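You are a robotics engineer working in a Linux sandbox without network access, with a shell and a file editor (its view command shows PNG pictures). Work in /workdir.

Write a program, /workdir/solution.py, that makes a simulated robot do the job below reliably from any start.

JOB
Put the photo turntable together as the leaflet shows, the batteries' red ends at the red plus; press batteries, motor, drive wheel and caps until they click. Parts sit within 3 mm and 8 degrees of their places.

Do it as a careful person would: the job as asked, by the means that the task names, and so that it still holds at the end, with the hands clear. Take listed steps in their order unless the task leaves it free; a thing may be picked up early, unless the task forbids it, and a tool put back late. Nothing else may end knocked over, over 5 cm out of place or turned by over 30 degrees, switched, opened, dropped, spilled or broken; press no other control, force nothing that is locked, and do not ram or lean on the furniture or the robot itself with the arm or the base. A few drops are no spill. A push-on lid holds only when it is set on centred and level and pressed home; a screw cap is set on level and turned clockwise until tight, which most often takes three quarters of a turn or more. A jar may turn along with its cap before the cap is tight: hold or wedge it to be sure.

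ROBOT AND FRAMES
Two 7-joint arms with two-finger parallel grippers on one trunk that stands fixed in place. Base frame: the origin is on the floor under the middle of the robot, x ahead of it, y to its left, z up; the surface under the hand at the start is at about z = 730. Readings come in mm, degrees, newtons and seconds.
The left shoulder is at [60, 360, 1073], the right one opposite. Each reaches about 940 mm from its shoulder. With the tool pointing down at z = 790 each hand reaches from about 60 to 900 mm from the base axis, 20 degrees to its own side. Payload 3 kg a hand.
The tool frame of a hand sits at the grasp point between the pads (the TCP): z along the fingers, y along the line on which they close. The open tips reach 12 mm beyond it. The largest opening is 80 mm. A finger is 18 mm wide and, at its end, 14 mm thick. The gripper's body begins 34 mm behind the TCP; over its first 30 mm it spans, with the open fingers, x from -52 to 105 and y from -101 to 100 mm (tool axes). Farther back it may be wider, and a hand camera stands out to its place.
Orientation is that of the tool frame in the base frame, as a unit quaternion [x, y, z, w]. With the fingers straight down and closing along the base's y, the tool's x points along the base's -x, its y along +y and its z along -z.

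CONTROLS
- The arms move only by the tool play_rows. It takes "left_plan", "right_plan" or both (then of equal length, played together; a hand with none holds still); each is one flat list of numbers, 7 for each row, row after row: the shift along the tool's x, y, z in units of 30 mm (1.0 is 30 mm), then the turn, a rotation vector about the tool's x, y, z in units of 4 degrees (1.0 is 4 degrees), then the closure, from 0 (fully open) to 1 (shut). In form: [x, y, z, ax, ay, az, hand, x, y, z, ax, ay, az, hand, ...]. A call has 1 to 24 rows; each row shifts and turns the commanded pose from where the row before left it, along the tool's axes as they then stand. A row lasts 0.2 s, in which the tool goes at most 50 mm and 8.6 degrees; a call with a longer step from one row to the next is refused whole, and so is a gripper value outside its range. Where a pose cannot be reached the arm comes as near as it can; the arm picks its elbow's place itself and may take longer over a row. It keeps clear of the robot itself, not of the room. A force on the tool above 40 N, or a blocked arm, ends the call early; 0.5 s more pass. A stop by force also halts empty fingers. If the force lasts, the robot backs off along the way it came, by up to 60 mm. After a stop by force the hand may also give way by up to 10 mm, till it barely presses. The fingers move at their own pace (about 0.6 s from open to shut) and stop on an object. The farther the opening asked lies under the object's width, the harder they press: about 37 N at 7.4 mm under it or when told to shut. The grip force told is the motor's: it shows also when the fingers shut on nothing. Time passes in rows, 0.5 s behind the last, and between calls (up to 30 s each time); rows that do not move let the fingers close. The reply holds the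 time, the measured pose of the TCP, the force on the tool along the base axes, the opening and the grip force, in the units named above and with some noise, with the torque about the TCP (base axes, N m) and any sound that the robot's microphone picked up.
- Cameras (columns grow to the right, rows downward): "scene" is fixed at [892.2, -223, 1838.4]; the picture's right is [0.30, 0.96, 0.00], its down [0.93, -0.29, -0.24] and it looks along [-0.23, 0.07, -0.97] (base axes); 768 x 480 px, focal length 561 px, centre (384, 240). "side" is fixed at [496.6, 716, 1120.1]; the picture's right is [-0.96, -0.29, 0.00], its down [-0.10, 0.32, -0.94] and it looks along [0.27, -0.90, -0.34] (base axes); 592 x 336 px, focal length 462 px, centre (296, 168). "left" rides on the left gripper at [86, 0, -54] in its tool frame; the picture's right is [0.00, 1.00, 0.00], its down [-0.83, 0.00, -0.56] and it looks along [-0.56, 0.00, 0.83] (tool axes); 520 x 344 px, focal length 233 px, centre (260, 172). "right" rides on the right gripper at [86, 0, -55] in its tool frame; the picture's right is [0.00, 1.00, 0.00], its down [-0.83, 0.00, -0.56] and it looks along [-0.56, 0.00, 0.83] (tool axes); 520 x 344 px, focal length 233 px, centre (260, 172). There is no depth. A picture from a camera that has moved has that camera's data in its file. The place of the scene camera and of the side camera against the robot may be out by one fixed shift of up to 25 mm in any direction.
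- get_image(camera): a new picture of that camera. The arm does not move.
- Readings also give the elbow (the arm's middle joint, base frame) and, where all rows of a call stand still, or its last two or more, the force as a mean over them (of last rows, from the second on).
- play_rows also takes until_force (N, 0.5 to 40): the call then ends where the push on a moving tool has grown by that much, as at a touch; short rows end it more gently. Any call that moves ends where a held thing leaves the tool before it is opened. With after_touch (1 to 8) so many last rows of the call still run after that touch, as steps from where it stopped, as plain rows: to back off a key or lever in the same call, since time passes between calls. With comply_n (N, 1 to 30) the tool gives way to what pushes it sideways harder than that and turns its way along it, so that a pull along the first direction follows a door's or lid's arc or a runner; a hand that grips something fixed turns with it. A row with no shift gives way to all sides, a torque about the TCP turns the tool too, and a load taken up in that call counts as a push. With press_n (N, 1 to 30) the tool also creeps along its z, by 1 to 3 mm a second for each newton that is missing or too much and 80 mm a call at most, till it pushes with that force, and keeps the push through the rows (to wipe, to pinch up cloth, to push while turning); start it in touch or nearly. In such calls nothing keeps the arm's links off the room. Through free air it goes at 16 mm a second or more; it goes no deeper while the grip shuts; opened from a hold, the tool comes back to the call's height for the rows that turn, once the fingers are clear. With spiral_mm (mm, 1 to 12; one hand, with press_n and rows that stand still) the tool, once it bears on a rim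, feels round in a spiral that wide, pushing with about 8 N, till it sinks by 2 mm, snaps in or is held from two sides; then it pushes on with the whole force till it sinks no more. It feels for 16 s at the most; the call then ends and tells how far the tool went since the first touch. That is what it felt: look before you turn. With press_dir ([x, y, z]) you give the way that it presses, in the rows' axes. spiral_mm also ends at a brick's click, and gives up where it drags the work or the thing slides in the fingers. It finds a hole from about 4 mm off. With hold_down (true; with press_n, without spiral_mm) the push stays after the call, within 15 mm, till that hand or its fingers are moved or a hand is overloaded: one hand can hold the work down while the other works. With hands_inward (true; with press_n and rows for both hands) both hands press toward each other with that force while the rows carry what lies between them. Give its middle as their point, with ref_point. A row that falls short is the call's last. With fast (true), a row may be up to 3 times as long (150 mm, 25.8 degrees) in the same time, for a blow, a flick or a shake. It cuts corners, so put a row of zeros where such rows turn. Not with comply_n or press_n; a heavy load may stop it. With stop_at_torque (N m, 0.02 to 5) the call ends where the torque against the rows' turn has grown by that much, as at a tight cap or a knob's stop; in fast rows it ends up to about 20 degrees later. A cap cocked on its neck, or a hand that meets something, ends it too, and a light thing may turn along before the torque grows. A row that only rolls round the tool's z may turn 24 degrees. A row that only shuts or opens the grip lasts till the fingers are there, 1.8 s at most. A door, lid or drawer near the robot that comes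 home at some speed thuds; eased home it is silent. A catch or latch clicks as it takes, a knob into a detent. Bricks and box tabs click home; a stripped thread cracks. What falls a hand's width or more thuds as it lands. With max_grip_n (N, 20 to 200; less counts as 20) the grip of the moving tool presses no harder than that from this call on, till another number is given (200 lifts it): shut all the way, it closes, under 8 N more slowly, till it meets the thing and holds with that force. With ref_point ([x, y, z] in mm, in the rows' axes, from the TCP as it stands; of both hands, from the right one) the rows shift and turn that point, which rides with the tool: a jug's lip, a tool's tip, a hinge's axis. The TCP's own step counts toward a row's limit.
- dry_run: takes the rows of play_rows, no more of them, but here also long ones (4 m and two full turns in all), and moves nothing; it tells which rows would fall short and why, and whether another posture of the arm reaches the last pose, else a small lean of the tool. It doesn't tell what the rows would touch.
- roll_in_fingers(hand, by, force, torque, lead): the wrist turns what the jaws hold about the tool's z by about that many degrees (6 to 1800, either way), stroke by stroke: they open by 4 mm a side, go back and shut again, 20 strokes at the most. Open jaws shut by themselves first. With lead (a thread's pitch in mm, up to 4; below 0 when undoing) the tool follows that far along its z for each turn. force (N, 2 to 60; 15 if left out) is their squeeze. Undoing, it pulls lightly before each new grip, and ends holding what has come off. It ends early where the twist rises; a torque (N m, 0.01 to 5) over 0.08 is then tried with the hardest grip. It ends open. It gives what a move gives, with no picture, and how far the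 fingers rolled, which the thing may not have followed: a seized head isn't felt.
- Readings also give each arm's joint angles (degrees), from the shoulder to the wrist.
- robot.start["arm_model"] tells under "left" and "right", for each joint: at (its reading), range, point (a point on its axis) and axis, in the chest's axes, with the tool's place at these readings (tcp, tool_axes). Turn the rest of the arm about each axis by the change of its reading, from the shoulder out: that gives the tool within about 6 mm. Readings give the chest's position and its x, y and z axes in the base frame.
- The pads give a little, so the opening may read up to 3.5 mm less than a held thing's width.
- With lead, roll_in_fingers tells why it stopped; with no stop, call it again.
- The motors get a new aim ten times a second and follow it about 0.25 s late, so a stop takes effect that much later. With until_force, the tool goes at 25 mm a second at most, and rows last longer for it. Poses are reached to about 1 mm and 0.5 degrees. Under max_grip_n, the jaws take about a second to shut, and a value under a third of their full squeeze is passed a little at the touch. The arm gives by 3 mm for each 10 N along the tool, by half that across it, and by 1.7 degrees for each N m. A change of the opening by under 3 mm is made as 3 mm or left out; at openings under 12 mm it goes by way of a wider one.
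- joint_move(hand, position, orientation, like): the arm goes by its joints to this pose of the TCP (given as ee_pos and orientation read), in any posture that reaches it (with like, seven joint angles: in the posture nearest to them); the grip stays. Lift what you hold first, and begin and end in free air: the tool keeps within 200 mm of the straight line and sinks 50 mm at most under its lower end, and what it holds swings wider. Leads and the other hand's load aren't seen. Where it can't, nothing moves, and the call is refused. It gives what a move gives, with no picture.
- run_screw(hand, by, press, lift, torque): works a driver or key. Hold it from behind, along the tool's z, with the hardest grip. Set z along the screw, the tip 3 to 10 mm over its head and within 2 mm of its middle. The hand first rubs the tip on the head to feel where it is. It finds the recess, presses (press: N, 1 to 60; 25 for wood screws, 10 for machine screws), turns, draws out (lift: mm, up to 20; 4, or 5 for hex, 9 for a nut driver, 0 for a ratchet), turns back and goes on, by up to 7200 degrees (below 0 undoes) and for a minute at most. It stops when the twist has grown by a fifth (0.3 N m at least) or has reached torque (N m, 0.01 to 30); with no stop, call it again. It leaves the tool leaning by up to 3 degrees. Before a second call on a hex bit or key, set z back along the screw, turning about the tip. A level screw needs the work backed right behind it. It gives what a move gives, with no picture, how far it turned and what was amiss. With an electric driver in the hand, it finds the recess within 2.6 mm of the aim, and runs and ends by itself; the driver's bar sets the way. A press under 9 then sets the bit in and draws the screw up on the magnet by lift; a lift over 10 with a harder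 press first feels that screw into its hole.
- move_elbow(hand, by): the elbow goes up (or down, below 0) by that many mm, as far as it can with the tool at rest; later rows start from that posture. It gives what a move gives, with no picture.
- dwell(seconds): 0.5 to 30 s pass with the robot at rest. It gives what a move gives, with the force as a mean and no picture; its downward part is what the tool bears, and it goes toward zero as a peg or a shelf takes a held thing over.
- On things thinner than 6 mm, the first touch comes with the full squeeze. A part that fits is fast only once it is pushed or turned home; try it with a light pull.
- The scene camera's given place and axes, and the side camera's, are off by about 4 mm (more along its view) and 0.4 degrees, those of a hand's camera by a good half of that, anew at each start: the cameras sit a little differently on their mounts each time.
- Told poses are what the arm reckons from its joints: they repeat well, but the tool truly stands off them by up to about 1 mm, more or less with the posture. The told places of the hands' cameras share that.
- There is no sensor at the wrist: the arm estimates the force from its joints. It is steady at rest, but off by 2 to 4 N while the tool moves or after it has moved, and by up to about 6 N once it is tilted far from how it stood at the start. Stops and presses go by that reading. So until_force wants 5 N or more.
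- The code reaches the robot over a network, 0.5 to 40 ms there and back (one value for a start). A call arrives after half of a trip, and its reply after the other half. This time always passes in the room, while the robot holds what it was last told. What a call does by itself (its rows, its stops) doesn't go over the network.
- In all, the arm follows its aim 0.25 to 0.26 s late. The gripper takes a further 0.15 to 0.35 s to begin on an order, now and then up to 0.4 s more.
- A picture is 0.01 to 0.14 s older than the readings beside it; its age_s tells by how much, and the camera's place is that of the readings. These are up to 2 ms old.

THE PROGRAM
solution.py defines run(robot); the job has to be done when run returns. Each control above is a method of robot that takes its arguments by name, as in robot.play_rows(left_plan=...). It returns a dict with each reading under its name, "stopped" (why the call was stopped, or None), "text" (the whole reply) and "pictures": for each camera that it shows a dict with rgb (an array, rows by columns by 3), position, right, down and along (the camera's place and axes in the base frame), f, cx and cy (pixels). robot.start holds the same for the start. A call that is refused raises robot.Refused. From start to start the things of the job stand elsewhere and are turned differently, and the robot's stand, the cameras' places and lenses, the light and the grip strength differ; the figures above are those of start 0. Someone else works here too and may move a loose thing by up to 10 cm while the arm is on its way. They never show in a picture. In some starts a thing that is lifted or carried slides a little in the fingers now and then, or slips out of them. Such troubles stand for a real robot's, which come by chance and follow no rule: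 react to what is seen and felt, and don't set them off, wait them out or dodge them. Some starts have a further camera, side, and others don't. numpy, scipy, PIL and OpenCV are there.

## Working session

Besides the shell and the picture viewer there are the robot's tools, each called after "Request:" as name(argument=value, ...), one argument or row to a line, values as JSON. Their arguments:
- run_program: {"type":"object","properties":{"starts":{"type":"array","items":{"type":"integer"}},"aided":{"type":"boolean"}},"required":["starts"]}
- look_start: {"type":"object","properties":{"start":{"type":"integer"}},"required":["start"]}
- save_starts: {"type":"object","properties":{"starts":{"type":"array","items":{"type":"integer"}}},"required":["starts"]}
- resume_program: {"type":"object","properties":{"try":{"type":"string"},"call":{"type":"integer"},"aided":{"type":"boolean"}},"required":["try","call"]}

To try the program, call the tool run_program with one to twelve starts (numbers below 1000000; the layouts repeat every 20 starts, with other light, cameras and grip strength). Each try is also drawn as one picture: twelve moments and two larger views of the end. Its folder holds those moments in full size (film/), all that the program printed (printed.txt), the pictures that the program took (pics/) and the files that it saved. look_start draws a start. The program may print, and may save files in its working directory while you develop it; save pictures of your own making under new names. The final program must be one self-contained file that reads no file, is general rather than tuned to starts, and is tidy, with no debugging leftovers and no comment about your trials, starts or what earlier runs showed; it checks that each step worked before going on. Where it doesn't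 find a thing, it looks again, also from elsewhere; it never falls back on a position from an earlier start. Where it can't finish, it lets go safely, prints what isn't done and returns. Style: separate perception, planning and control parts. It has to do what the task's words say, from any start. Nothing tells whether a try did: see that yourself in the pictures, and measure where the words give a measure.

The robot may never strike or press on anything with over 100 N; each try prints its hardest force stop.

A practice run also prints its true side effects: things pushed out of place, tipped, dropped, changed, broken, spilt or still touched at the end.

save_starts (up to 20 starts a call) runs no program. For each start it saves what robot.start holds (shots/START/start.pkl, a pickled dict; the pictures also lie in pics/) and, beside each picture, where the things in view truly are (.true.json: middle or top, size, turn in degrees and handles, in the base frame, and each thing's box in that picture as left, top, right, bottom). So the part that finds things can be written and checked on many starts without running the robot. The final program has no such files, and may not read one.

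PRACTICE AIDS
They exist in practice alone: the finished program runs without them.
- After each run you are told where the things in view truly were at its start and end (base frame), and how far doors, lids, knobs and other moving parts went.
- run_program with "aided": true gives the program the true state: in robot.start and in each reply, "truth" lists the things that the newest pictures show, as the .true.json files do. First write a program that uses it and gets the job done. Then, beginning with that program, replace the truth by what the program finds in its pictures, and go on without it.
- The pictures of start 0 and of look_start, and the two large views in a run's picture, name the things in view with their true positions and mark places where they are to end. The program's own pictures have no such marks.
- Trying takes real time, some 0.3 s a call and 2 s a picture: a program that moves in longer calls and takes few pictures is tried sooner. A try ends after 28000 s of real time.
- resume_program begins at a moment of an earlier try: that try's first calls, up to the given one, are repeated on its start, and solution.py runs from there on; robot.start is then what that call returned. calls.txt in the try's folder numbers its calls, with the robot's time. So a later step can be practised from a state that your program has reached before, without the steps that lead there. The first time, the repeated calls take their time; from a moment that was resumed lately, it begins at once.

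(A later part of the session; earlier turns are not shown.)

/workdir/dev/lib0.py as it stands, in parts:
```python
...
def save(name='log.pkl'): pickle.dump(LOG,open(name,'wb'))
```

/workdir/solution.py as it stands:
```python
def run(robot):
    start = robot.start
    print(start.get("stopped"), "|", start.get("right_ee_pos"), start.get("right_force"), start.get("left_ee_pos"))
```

Request:
resume_program(
  try="037_start603",
  call=280,
)

```text
start 603: the program ran to its end; ended at 378 s after 0 calls; force stops 0; side effects: none; picture: runs/039_start603/film.png
truly, at the start (base frame, mm): turntable base middle [785.0, -200.0, 759.0], turned -90.0 degrees; roller middle [672.0, -351.0, 747.0], turned -91.0 degrees; roller middle [672.0, -403.0, 747.0], turned -91.0 degrees; roller middle [671.0, -455.0, 747.0], turned -91.0 degrees; roller middle [670.0, -507.0, 747.0], turned -91.0 degrees; roller middle [669.0, -559.0, 747.0], turned -91.0 degrees; roller middle [668.0, -611.0, 747.0], turned -91.0 degrees; circuit board middle [675.0, 57.0, 742.0], turned -92.0 degrees; brass bush middle [744.0, -357.0, 746.0], turned -91.0 degrees; thrust bearing middle [743.0, -422.0, 744.0], turned -91.0 degrees; carrier wheel middle [838.0, -588.0, 745.0], turned -133.0 degrees; platter ring middle [811.0, 162.0, 749.0], turned -92.0 degrees; battery middle [679.0, 212.0, 742.0], turned -92.0 degrees; battery middle [676.0, 132.0, 742.0], turned -92.0 degrees; motor middle [809.0, -358.0, 748.0], turned -91.0 degrees; drive wheel middle [808.0, -423.0, 739.0], turned -91.0 degrees
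truly, at the end (base frame, mm): turntable base middle [727.0, -196.0, 759.0], turned -87.0 degrees; roller middle [810.0, -227.0, 759.0], turned 153.0 degrees; roller middle [751.0, -267.0, 759.0], turned -87.0 degrees; roller middle [744.0, -124.0, 759.0], turned -87.0 degrees; roller middle [807.0, -156.0, 759.0], turned -147.0 degrees; roller middle [683.0, -163.0, 759.0], turned 153.0 degrees; roller middle [669.0, -611.0, 747.0], turned -91.0 degrees; circuit board middle [745.0, -157.0, 752.0], turned -86.0 degrees; brass bush middle [744.0, -357.0, 746.0], turned -91.0 degrees; thrust bearing middle [743.0, -422.0, 744.0], turned -91.0 degrees; carrier wheel middle [839.0, -588.0, 745.0], turned -133.0 degrees; platter ring middle [811.0, 162.0, 749.0], turned -92.0 degrees; battery middle [716.0, -197.0, 753.0], turned -87.0 degrees; battery middle [779.0, -193.0, 753.0], turned -87.0 degrees; motor middle [749.0, -231.0, 755.0], turned -88.0 degrees; drive wheel middle [749.0, -231.0, 765.0], turned 2.0 degrees
None | [670.7, -611.1, 773.6] [0.1, -0.3, 1.1] [521.5, 430.8, 979.8]
```

Request:
resume_program(
  try="037_start603",
  call=495,
)

```text
start 603: the program ran to its end; ended at 654 s after 0 calls; force stops 1, the hardest at 40 N; side effects: none; picture: runs/040_start603/film.png
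truly, at the start (base frame, mm): turntable base middle [785.0, -200.0, 759.0], turned -90.0 degrees; roller middle [672.0, -351.0, 747.0], turned -91.0 degrees; roller middle [672.0, -403.0, 747.0], turned -91.0 degrees; roller middle [671.0, -455.0, 747.0], turned -91.0 degrees; roller middle [670.0, -507.0, 747.0], turned -91.0 degrees; roller middle [669.0, -559.0, 747.0], turned -91.0 degrees; roller middle [668.0, -611.0, 747.0], turned -91.0 degrees; circuit board middle [675.0, 57.0, 742.0], turned -92.0 degrees; brass bush middle [744.0, -357.0, 746.0], turned -91.0 degrees; thrust bearing middle [743.0, -422.0, 744.0], turned -91.0 degrees; carrier wheel middle [838.0, -588.0, 745.0], turned -133.0 degrees; platter ring middle [811.0, 162.0, 749.0], turned -92.0 degrees; battery middle [679.0, 212.0, 742.0], turned -92.0 degrees; battery middle [676.0, 132.0, 742.0], turned -92.0 degrees; motor middle [809.0, -358.0, 748.0], turned -91.0 degrees; drive wheel middle [808.0, -423.0, 739.0], turned -91.0 degrees
truly, at the end (base frame, mm): turntable base middle [727.0, -196.0, 759.0], turned -87.0 degrees; roller middle [811.0, -228.0, 759.0], turned 153.0 degrees; roller middle [751.0, -266.0, 759.0], turned -87.0 degrees; roller middle [745.0, -124.0, 759.0], turned -88.0 degrees; roller middle [808.0, -156.0, 759.0], turned -147.0 degrees; roller middle [684.0, -162.0, 759.0], turned 153.0 degrees; roller middle [688.0, -234.0, 759.0], turned -147.0 degrees; circuit board middle [746.0, -157.0, 752.0], turned -87.0 degrees; brass bush middle [748.0, -195.0, 753.0], turned -43.0 degrees; thrust bearing middle [749.0, -195.0, 767.0], turned 2.0 degrees; carrier wheel middle [748.0, -195.0, 772.0], turned -87.0 degrees; platter ring middle [748.0, -194.0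, 785.0], turned -120.0 degrees; battery middle [716.0, -197.0, 753.0], turned -87.0 degrees; battery middle [780.0, -193.0, 753.0], turned -88.0 degrees; motor middle [750.0, -231.0, 755.0], turned -88.0 degrees; drive wheel middle [750.0, -231.0, 765.0], turned 1.0 degrees
None | [519.8, -480.3, 980.3] [1.5, 2.1, 0.2] [520.3, 428.6, 980.6]
```

Request:
resume_program(
  try="037_start603",
  call=445,
)

```text
start 603: the program ran to its end; ended at 582 s after 0 calls; force stops 0; side effects: none; picture: runs/041_start603/film.png
truly, at the start (base frame, mm): turntable base middle [785.0, -200.0, 759.0], turned -90.0 degrees; roller middle [672.0, -351.0, 747.0], turned -91.0 degrees; roller middle [672.0, -403.0, 747.0], turned -91.0 degrees; roller middle [671.0, -455.0, 747.0], turned -91.0 degrees; roller middle [670.0, -507.0, 747.0], turned -91.0 degrees; roller middle [669.0, -559.0, 747.0], turned -91.0 degrees; roller middle [668.0, -611.0, 747.0], turned -91.0 degrees; circuit board middle [675.0, 57.0, 742.0], turned -92.0 degrees; brass bush middle [744.0, -357.0, 746.0], turned -91.0 degrees; thrust bearing middle [743.0, -422.0, 744.0], turned -91.0 degrees; carrier wheel middle [838.0, -588.0, 745.0], turned -133.0 degrees; platter ring middle [811.0, 162.0, 749.0], turned -92.0 degrees; battery middle [679.0, 212.0, 742.0], turned -92.0 degrees; battery middle [676.0, 132.0, 742.0], turned -92.0 degrees; motor middle [809.0, -358.0, 748.0], turned -91.0 degrees; drive wheel middle [808.0, -423.0, 739.0], turned -91.0 degrees
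truly, at the end (base frame, mm): turntable base middle [727.0, -196.0, 759.0], turned -87.0 degrees; roller middle [811.0, -228.0, 759.0], turned 153.0 degrees; roller middle [751.0, -266.0, 759.0], turned -87.0 degrees; roller middle [745.0, -124.0, 759.0], turned -88.0 degrees; roller middle [808.0, -156.0, 759.0], turned -147.0 degrees; roller middle [684.0, -162.0, 759.0], turned 153.0 degrees; roller middle [688.0, -234.0, 759.0], turned -147.0 degrees; circuit board middle [746.0, -157.0, 752.0], turned -87.0 degrees; brass bush middle [748.0, -195.0, 753.0], turned -43.0 degrees; thrust bearing middle [749.0, -195.0, 767.0], turned 2.0 degrees; carrier wheel middle [748.0, -195.0, 772.0], turned -87.0 degrees; platter ring middle [748.0, -194.0, 785.0], turned -120.0 degrees; battery middle [716.0, -197.0, 753.0], turned -87.0 degrees; battery middle [780.0, -193.0, 753.0], turned -88.0 degrees; motor middle [750.0, -231.0, 755.0], turned -88.0 degrees; drive wheel middle [750.0, -231.0, 765.0], turned 1.0 degrees
None | [750.4, -252.4, 821.5] [-0.9, -1.0, -1.6] [520.2, 428.9, 980.7]
```

Request:
resume_program(
  try="037_start603",
  call=484,
)

```text
start 603: the program ran to its end; ended at 636 s after 0 calls; force stops 1, the hardest at 40 N; side effects: none; picture: runs/042_start603/film.png
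truly, at the start (base frame, mm): turntable base middle [785.0, -200.0, 759.0], turned -90.0 degrees; roller middle [672.0, -351.0, 747.0], turned -91.0 degrees; roller middle [672.0, -403.0, 747.0], turned -91.0 degrees; roller middle [671.0, -455.0, 747.0], turned -91.0 degrees; roller middle [670.0, -507.0, 747.0], turned -91.0 degrees; roller middle [669.0, -559.0, 747.0], turned -91.0 degrees; roller middle [668.0, -611.0, 747.0], turned -91.0 degrees; circuit board middle [675.0, 57.0, 742.0], turned -92.0 degrees; brass bush middle [744.0, -357.0, 746.0], turned -91.0 degrees; thrust bearing middle [743.0, -422.0, 744.0], turned -91.0 degrees; carrier wheel middle [838.0, -588.0, 745.0], turned -133.0 degrees; platter ring middle [811.0, 162.0, 749.0], turned -92.0 degrees; battery middle [679.0, 212.0, 742.0], turned -92.0 degrees; battery middle [676.0, 132.0, 742.0], turned -92.0 degrees; motor middle [809.0, -358.0, 748.0], turned -91.0 degrees; drive wheel middle [808.0, -423.0, 739.0], turned -91.0 degrees
truly, at the end (base frame, mm): turntable base middle [727.0, -196.0, 759.0], turned -87.0 degrees; roller middle [745.0, -124.0, 759.0], turned -88.0 degrees; roller middle [808.0, -156.0, 759.0], turned -147.0 degrees; carrier wheel middle [748.0, -195.0, 772.0], turned -87.0 degrees; platter ring middle [748.0, -194.0, 785.0], turned -120.0 degrees; centre cap middle [748.0, -195.0, 789.0], turned -78.0 degrees; speed knob middle [635.0, -181.0, 749.0], turned -90.0 degrees; power cap middle [637.0, -223.0, 749.0], turned -89.0 degrees; roller tray middle [768.0, -482.0, 741.0], turned -91.0 degrees; turntable leaflet middle [1051.0, -220.0, 863.0], turned -82.0 degrees; platter tray middle [771.0, 99.0, 736.0], turned -92.0 degrees
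None | [747.3, -194.3, 806.0] [-0.8, -0.4, 0.3] [520.2, 429.0, 980.6]
```

Request:
resume_program(
  try="037_start603",
  call=475,
)

```text
start 603: the program ran to its end; ended at 626 s after 0 calls; force stops 1, the hardest at 40 N; side effects: turn cap is still touched; picture: runs/043_start603/film.png
truly, at the start (base frame, mm): turntable base middle [785.0, -200.0, 759.0], turned -90.0 degrees; roller middle [672.0, -351.0, 747.0], turned -91.0 degrees; roller middle [672.0, -403.0, 747.0], turned -91.0 degrees; roller middle [671.0, -455.0, 747.0], turned -91.0 degrees; roller middle [670.0, -507.0, 747.0], turned -91.0 degrees; roller middle [669.0, -559.0, 747.0], turned -91.0 degrees; roller middle [668.0, -611.0, 747.0], turned -91.0 degrees; circuit board middle [675.0, 57.0, 742.0], turned -92.0 degrees; brass bush middle [744.0, -357.0, 746.0], turned -91.0 degrees; thrust bearing middle [743.0, -422.0, 744.0], turned -91.0 degrees; carrier wheel middle [838.0, -588.0, 745.0], turned -133.0 degrees; platter ring middle [811.0, 162.0, 749.0], turned -92.0 degrees; battery middle [679.0, 212.0, 742.0], turned -92.0 degrees; battery middle [676.0, 132.0, 742.0], turned -92.0 degrees; motor middle [809.0, -358.0, 748.0], turned -91.0 degrees; drive wheel middle [808.0, -423.0, 739.0], turned -91.0 degrees
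truly, at the end (base frame, mm): turntable base middle [727.0, -196.0, 759.0], turned -87.0 degrees; roller middle [745.0, -124.0, 759.0], turned -88.0 degrees; roller middle [808.0, -156.0, 759.0], turned -147.0 degrees; roller middle [684.0, -162.0, 759.0], turned 153.0 degrees; carrier wheel middle [748.0, -195.0, 772.0], turned -87.0 degrees; platter ring middle [748.0, -194.0, 785.0], turned -120.0 degrees; centre cap middle [741.0, -6.0, 739.0], turned -122.0 degrees; speed knob middle [635.0, -181.0, 749.0], turned -90.0 degrees; power cap middle [637.0, -223.0, 749.0], turned -89.0 degrees; platter tray middle [771.0, 99.0, 736.0], turned -92.0 degrees; turntable leaflet middle [1051.0, -220.0, 863.0], turned -82.0 degrees
None | [740.1, -4.7, 750.9] [0.6, 0.0, 1.4] [520.2, 429.1, 980.6]
```

Request:
resume_program(
  try="037_start603",
  call=458,
)

```text
start 603: the program ran to its end; ended at 600 s after 0 calls; force stops 0; side effects: turn cap is still touched; picture: runs/044_start603/film.png
truly, at the start (base frame, mm): turntable base middle [785.0, -200.0, 759.0], turned -90.0 degrees; roller middle [672.0, -351.0, 747.0], turned -91.0 degrees; roller middle [672.0, -403.0, 747.0], turned -91.0 degrees; roller middle [671.0, -455.0, 747.0], turned -91.0 degrees; roller middle [670.0, -507.0, 747.0], turned -91.0 degrees; roller middle [669.0, -559.0, 747.0], turned -91.0 degrees; roller middle [668.0, -611.0, 747.0], turned -91.0 degrees; circuit board middle [675.0, 57.0, 742.0], turned -92.0 degrees; brass bush middle [744.0, -357.0, 746.0], turned -91.0 degrees; thrust bearing middle [743.0, -422.0, 744.0], turned -91.0 degrees; carrier wheel middle [838.0, -588.0, 745.0], turned -133.0 degrees; platter ring middle [811.0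, 162.0, 749.0], turned -92.0 degrees; battery middle [679.0, 212.0, 742.0], turned -92.0 degrees; battery middle [676.0, 132.0, 742.0], turned -92.0 degrees; motor middle [809.0, -358.0, 748.0], turned -91.0 degrees; drive wheel middle [808.0, -423.0, 739.0], turned -91.0 degrees
truly, at the end (base frame, mm): turntable base middle [727.0, -196.0, 759.0], turned -87.0 degrees; carrier wheel middle [748.0, -195.0, 772.0], turned -87.0 degrees; platter ring middle [748.0, -194.0, 785.0], turned -120.0 degrees; centre cap middle [838.0, -4.0, 740.0], turned -92.0 degrees; speed knob middle [635.0, -181.0, 749.0], turned -90.0 degrees; power cap middle [637.0, -223.0, 749.0], turned -89.0 degrees; platter tray middle [771.0, 99.0, 736.0], turned -92.0 degrees; turntable leaflet middle [1051.0, -220.0, 863.0], turned -82.0 degrees; teal t-shirt middle [1216.0, 218.0, 764.0], its own corners (two of the hem, then the upper outer ends) [[1184.0, 207.0, 743.0], [1210.0, 201.0, 735.0], [1274.0, 132.0, 735.0], [1189.0, 318.0, 736.0]], the middle of its top edge [1260.0, 235.0, 736.0], 22% lying open; sorting tub middle [1215.0, 220.0, 760.0], turned -90.0 degrees
None | [837.1, -3.2, 750.7] [-0.7, 0.2, 1.3] [520.2, 429.1, 980.6]
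```

Request:
resume_program(
  try="037_start603",
  call=463,
)

```text
start 603: the program ran to its end; ended at 607 s after 0 calls; force stops 0; side effects: turn tray a is still touched; turn cap is still touched; picture: runs/045_start603/film.png
truly, at the start (base frame, mm): turntable base middle [785.0, -200.0, 759.0], turned -90.0 degrees; roller middle [672.0, -351.0, 747.0], turned -91.0 degrees; roller middle [672.0, -403.0, 747.0], turned -91.0 degrees; roller middle [671.0, -455.0, 747.0], turned -91.0 degrees; roller middle [670.0, -507.0, 747.0], turned -91.0 degrees; roller middle [669.0, -559.0, 747.0], turned -91.0 degrees; roller middle [668.0, -611.0, 747.0], turned -91.0 degrees; circuit board middle [675.0, 57.0, 742.0], turned -92.0 degrees; brass bush middle [744.0, -357.0, 746.0], turned -91.0 degrees; thrust bearing middle [743.0, -422.0, 744.0], turned -91.0 degrees; carrier wheel middle [838.0, -588.0, 745.0], turned -133.0 degrees; platter ring middle [811.0, 162.0, 749.0], turned -92.0 degrees; battery middle [679.0, 212.0, 742.0], turned -92.0 degrees; battery middle [676.0, 132.0, 742.0], turned -92.0 degrees; motor middle [809.0, -358.0, 748.0], turned -91.0 degrees; drive wheel middle [808.0, -423.0, 739.0], turned -91.0 degrees
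truly, at the end (base frame, mm): turntable base middle [727.0, -196.0, 759.0], turned -87.0 degrees; roller middle [745.0, -124.0, 759.0], turned -88.0 degrees; roller middle [808.0, -156.0, 759.0], turned -147.0 degrees; carrier wheel middle [748.0, -195.0, 772.0], turned -87.0 degrees; platter ring middle [748.0, -194.0, 785.0], turned -120.0 degrees; centre cap middle [740.0, -6.0, 739.0], turned -122.0 degrees; speed knob middle [635.0, -181.0, 749.0], turned -90.0 degrees; power cap middle [637.0, -223.0, 749.0], turned -89.0 degrees; platter tray middle [771.0, 99.0, 736.0], turned -92.0 degrees; turntable leaflet middle [1051.0, -220.0, 863.0], turned -82.0 degrees
None | [739.8, -5.6, 750.7] [0.2, -2.0, 5.7] [520.1, 429.1, 980.6]
```

Request:
resume_program(
  try="037_start603",
  call=474,
)

```text
start 603: the program ran to its end; ended at 624 s after 0 calls; force stops 1, the hardest at 40 N; side effects: none; picture: runs/046_start603/film.png
truly, at the start (base frame, mm): turntable base middle [785.0, -200.0, 759.0], turned -90.0 degrees; roller middle [672.0, -351.0, 747.0], turned -91.0 degrees; roller middle [672.0, -403.0, 747.0], turned -91.0 degrees; roller middle [671.0, -455.0, 747.0], turned -91.0 degrees; roller middle [670.0, -507.0, 747.0], turned -91.0 degrees; roller middle [669.0, -559.0, 747.0], turned -91.0 degrees; roller middle [668.0, -611.0, 747.0], turned -91.0 degrees; circuit board middle [675.0, 57.0, 742.0], turned -92.0 degrees; brass bush middle [744.0, -357.0, 746.0], turned -91.0 degrees; thrust bearing middle [743.0, -422.0, 744.0], turned -91.0 degrees; carrier wheel middle [838.0, -588.0, 745.0], turned -133.0 degrees; platter ring middle [811.0, 162.0, 749.0], turned -92.0 degrees; battery middle [679.0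, 212.0, 742.0], turned -92.0 degrees; battery middle [676.0, 132.0, 742.0], turned -92.0 degrees; motor middle [809.0, -358.0, 748.0], turned -91.0 degrees; drive wheel middle [808.0, -423.0, 739.0], turned -91.0 degrees
truly, at the end (base frame, mm): turntable base middle [727.0, -196.0, 759.0], turned -87.0 degrees; roller middle [745.0, -124.0, 759.0], turned -88.0 degrees; roller middle [808.0, -156.0, 759.0], turned -147.0 degrees; roller middle [684.0, -162.0, 759.0], turned 153.0 degrees; carrier wheel middle [748.0, -195.0, 772.0], turned -87.0 degrees; platter ring middle [748.0, -194.0, 785.0], turned -120.0 degrees; centre cap middle [741.0, -6.0, 739.0], turned -122.0 degrees; platter tray middle [771.0, 99.0, 736.0], turned -92.0 degrees; turntable leaflet middle [1051.0, -220.0, 863.0], turned -82.0 degrees
None | [740.0, -4.9, 750.8] [0.7, 0.1, 1.3] [520.2, 429.1, 980.6]
```

Request:
resume_program(
  try="037_start603",
  call=465,
)

```text
start 603: the program ran to its end; ended at 610 s after 0 calls; force stops 1, the hardest at 40 N; side effects: none; picture: runs/047_start603/film.png
truly, at the start (base frame, mm): turntable base middle [785.0, -200.0, 759.0], turned -90.0 degrees; roller middle [672.0, -351.0, 747.0], turned -91.0 degrees; roller middle [672.0, -403.0, 747.0], turned -91.0 degrees; roller middle [671.0, -455.0, 747.0], turned -91.0 degrees; roller middle [670.0, -507.0, 747.0], turned -91.0 degrees; roller middle [669.0, -559.0, 747.0], turned -91.0 degrees; roller middle [668.0, -611.0, 747.0], turned -91.0 degrees; circuit board middle [675.0, 57.0, 742.0], turned -92.0 degrees; brass bush middle [744.0, -357.0, 746.0], turned -91.0 degrees; thrust bearing middle [743.0, -422.0, 744.0], turned -91.0 degrees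; carrier wheel middle [838.0, -588.0, 745.0], turned -133.0 degrees; platter ring middle [811.0, 162.0, 749.0], turned -92.0 degrees; battery middle [679.0, 212.0, 742.0], turned -92.0 degrees; battery middle [676.0, 132.0, 742.0], turned -92.0 degrees; motor middle [809.0, -358.0, 748.0], turned -91.0 degrees; drive wheel middle [808.0, -423.0, 739.0], turned -91.0 degrees
truly, at the end (base frame, mm): turntable base middle [727.0, -196.0, 759.0], turned -87.0 degrees; roller middle [745.0, -124.0, 759.0], turned -88.0 degrees; roller middle [808.0, -156.0, 759.0], turned -147.0 degrees; carrier wheel middle [748.0, -195.0, 772.0], turned -87.0 degrees; platter ring middle [748.0, -194.0, 785.0], turned -120.0 degrees; centre cap middle [741.0, -6.0, 739.0], turned -122.0 degrees; speed knob middle [635.0, -181.0, 749.0], turned -90.0 degrees; platter tray middle [771.0, 99.0, 736.0], turned -92.0 degrees; turntable leaflet middle [1051.0, -220.0, 863.0], turned -82.0 degrees
None | [739.9, -5.1, 776.1] [0.0, -0.8, -0.9] [520.2, 429.1, 980.6]
```

Request:
resume_program(
  try="037_start603",
  call=464,
)

```text
start 603: the program ran to its end; ended at 608 s after 0 calls; force stops 1, the hardest at 40 N; side effects: none; picture: runs/048_start603/film.png
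truly, at the start (base frame, mm): turntable base middle [785.0, -200.0, 759.0], turned -90.0 degrees; roller middle [672.0, -351.0, 747.0], turned -91.0 degrees; roller middle [672.0, -403.0, 747.0], turned -91.0 degrees; roller middle [671.0, -455.0, 747.0], turned -91.0 degrees; roller middle [670.0, -507.0, 747.0], turned -91.0 degrees; roller middle [669.0, -559.0, 747.0], turned -91.0 degrees; roller middle [668.0, -611.0, 747.0], turned -91.0 degrees; circuit board middle [675.0, 57.0, 742.0], turned -92.0 degrees; brass bush middle [744.0, -357.0, 746.0], turned -91.0 degrees; thrust bearing middle [743.0, -422.0, 744.0], turned -91.0 degrees; carrier wheel middle [838.0, -588.0, 745.0], turned -133.0 degrees; platter ring middle [811.0, 162.0, 749.0], turned -92.0 degrees; battery middle [679.0, 212.0, 742.0], turned -92.0 degrees; battery middle [676.0, 132.0, 742.0], turned -92.0 degrees; motor middle [809.0, -358.0, 748.0], turned -91.0 degrees; drive wheel middle [808.0, -423.0, 739.0], turned -91.0 degrees
truly, at the end (base frame, mm): turntable base middle [727.0, -196.0, 759.0], turned -87.0 degrees; roller middle [745.0, -124.0, 759.0], turned -88.0 degrees; roller middle [808.0, -156.0, 759.0], turned -147.0 degrees; carrier wheel middle [748.0, -195.0, 772.0], turned -87.0 degrees; platter ring middle [748.0, -194.0, 785.0], turned -120.0 degrees; centre cap middle [741.0, -6.0, 739.0], turned -122.0 degrees; speed knob middle [635.0, -181.0, 749.0], turned -90.0 degrees; platter tray middle [771.0, 99.0, 736.0], turned -92.0 degrees; turntable leaflet middle [1051.0, -220.0, 863.0], turned -82.0 degrees
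stopped in row 1 (right hand): the force on the tool passed its limit at 40 N (the readings are from after the stop); the commanded pose is now the measured one | [740.2, -5.1, 750.6] [1.0, -0.5, 0.5] [520.2, 429.1, 980.6]
```

```bash
cd /workdir && cp dev/final_v7.py solution.py && python3 - <<'E'
from PIL import Image, ImageDraw
import glob,os,json
fs=sorted(glob.glob('runs/037_start603/pics/*_right.png'))[-7:-1]
M=Image.new('RGB',(3*520,2*344))
for i,f in enumerate(fs):
    im=Image.open(f); ImageDraw.Draw(im).text((4,4),os.path.basename(f),fill='yellow'); M.paste(im,(i%3*520,i//3*344))
M.save('pics/m.png')
E
grep -A40 "=== step 17" runs/038_start603/log.txt | cut -c1-150 | head -30
```

```text
 452 === step 17 centre cap t 594.00 real 982 (-8 47 20 90 -20 46 17) (-1 -7 -8 141 -1 46 -8)
 455 spot right [736.27 -2.74 735.00] [0.00 0.00 0.00]
 458 observe centre cap [837.74 -3.09 735.38] [0.00 -0.00 0.00] 0.90
 458 take moving_grasps (180.00 [0.00 -25.00 0.00]) 58 70 6.73 15.25
 461    free z -0.13
 461 observe centre cap [837.73 -3.24 735.00] [-0.00 0.00 -180.00] 0.87
 462    home_in [0.48 -0.16 0.42] [-0.04 -0.07 -0.36]
 463    home_in [0.38 -0.06 -0.18] [-0.04 -0.07 -0.36]
 464    at grasp [-0.02 -0.06 0.02]
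 465 closed 56.80 32.20
 468    held [0.01 0.05 0.32] 0.92 | slid 0.28 0.39 0.92
 470 set down [737.06 -2.90 734.82] 0.51 [-0.50 -1.40 4.10]
 475 observe centre cap [736.81 -1.89 734.91] [-0.00 0.00 179.94] 0.95
 475 take building_grasps (-0.06 [-0.00 -0.00 0.00]) 58 70 5.32 6.47
 478    free z 0.06
 478 observe centre cap [737.00 -1.97 735.00] [-0.00 -0.00 -0.06] 0.91
 479    home_in [0.60 -0.33 -0.00] [0.12 0.12 -0.28]
 480    home_in [-0.20 0.17 0.20] [-0.34 -0.23 0.29]
 481    at grasp [-0.10 -0.03 0.60]
 482 closed 56.80 32.80
 483 leave (2.61 [-0.20 -0.26 0.00]) 3.72
 485    held [-0.01 0.09 -0.18] 0.79 | slid -0.52 0.98 0.70
 485 base [749.56 -195.29 730.15] 2.28 (0.88 0.88)
 486    home_in [-0.15 0.36 0.08] [0.08 -0.20 0.07]
 487    home_in [0.25 0.06 0.48] [0.08 -0.20 0.07]
 488    home_in [0.25 0.06 -0.12] [0.08 -0.20 0.07]
 489 probe 0 0 [0.25 -0.04 4.28] entry 7 [0.70 -0.80 0.30]
 490 down [0.25 -0.04 4.38] [0.70 -0.60 0.30] False
 496    ! touch
 497 press 12 [750.60 -195.50 806.30] [-2.70 -1.10 12.20] False
```

View /workdir/pics/m.png

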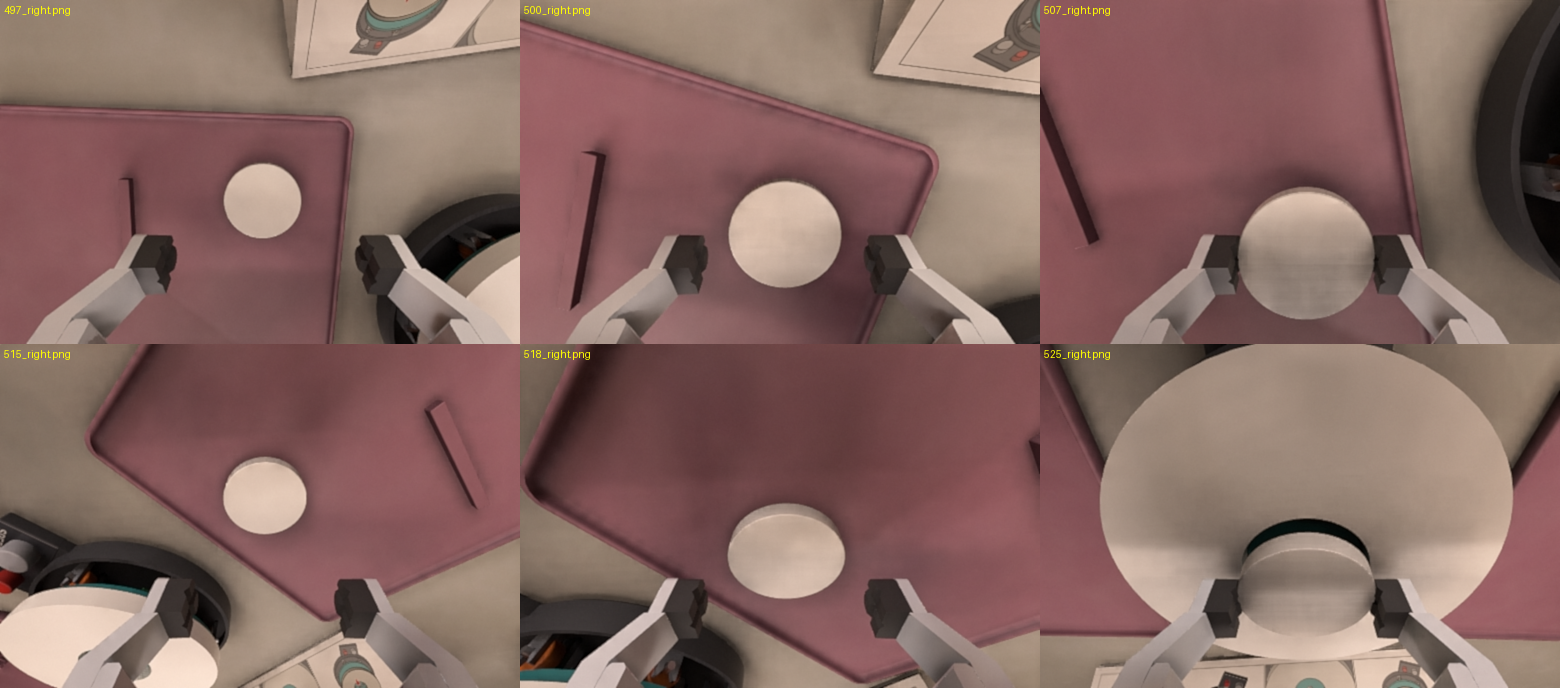

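```bash
cd /workdir && cmp solution.py dev/final_v7.py && cmp solution.py runs/037_start600/solution.py && echo restored
```

```text
restored
```

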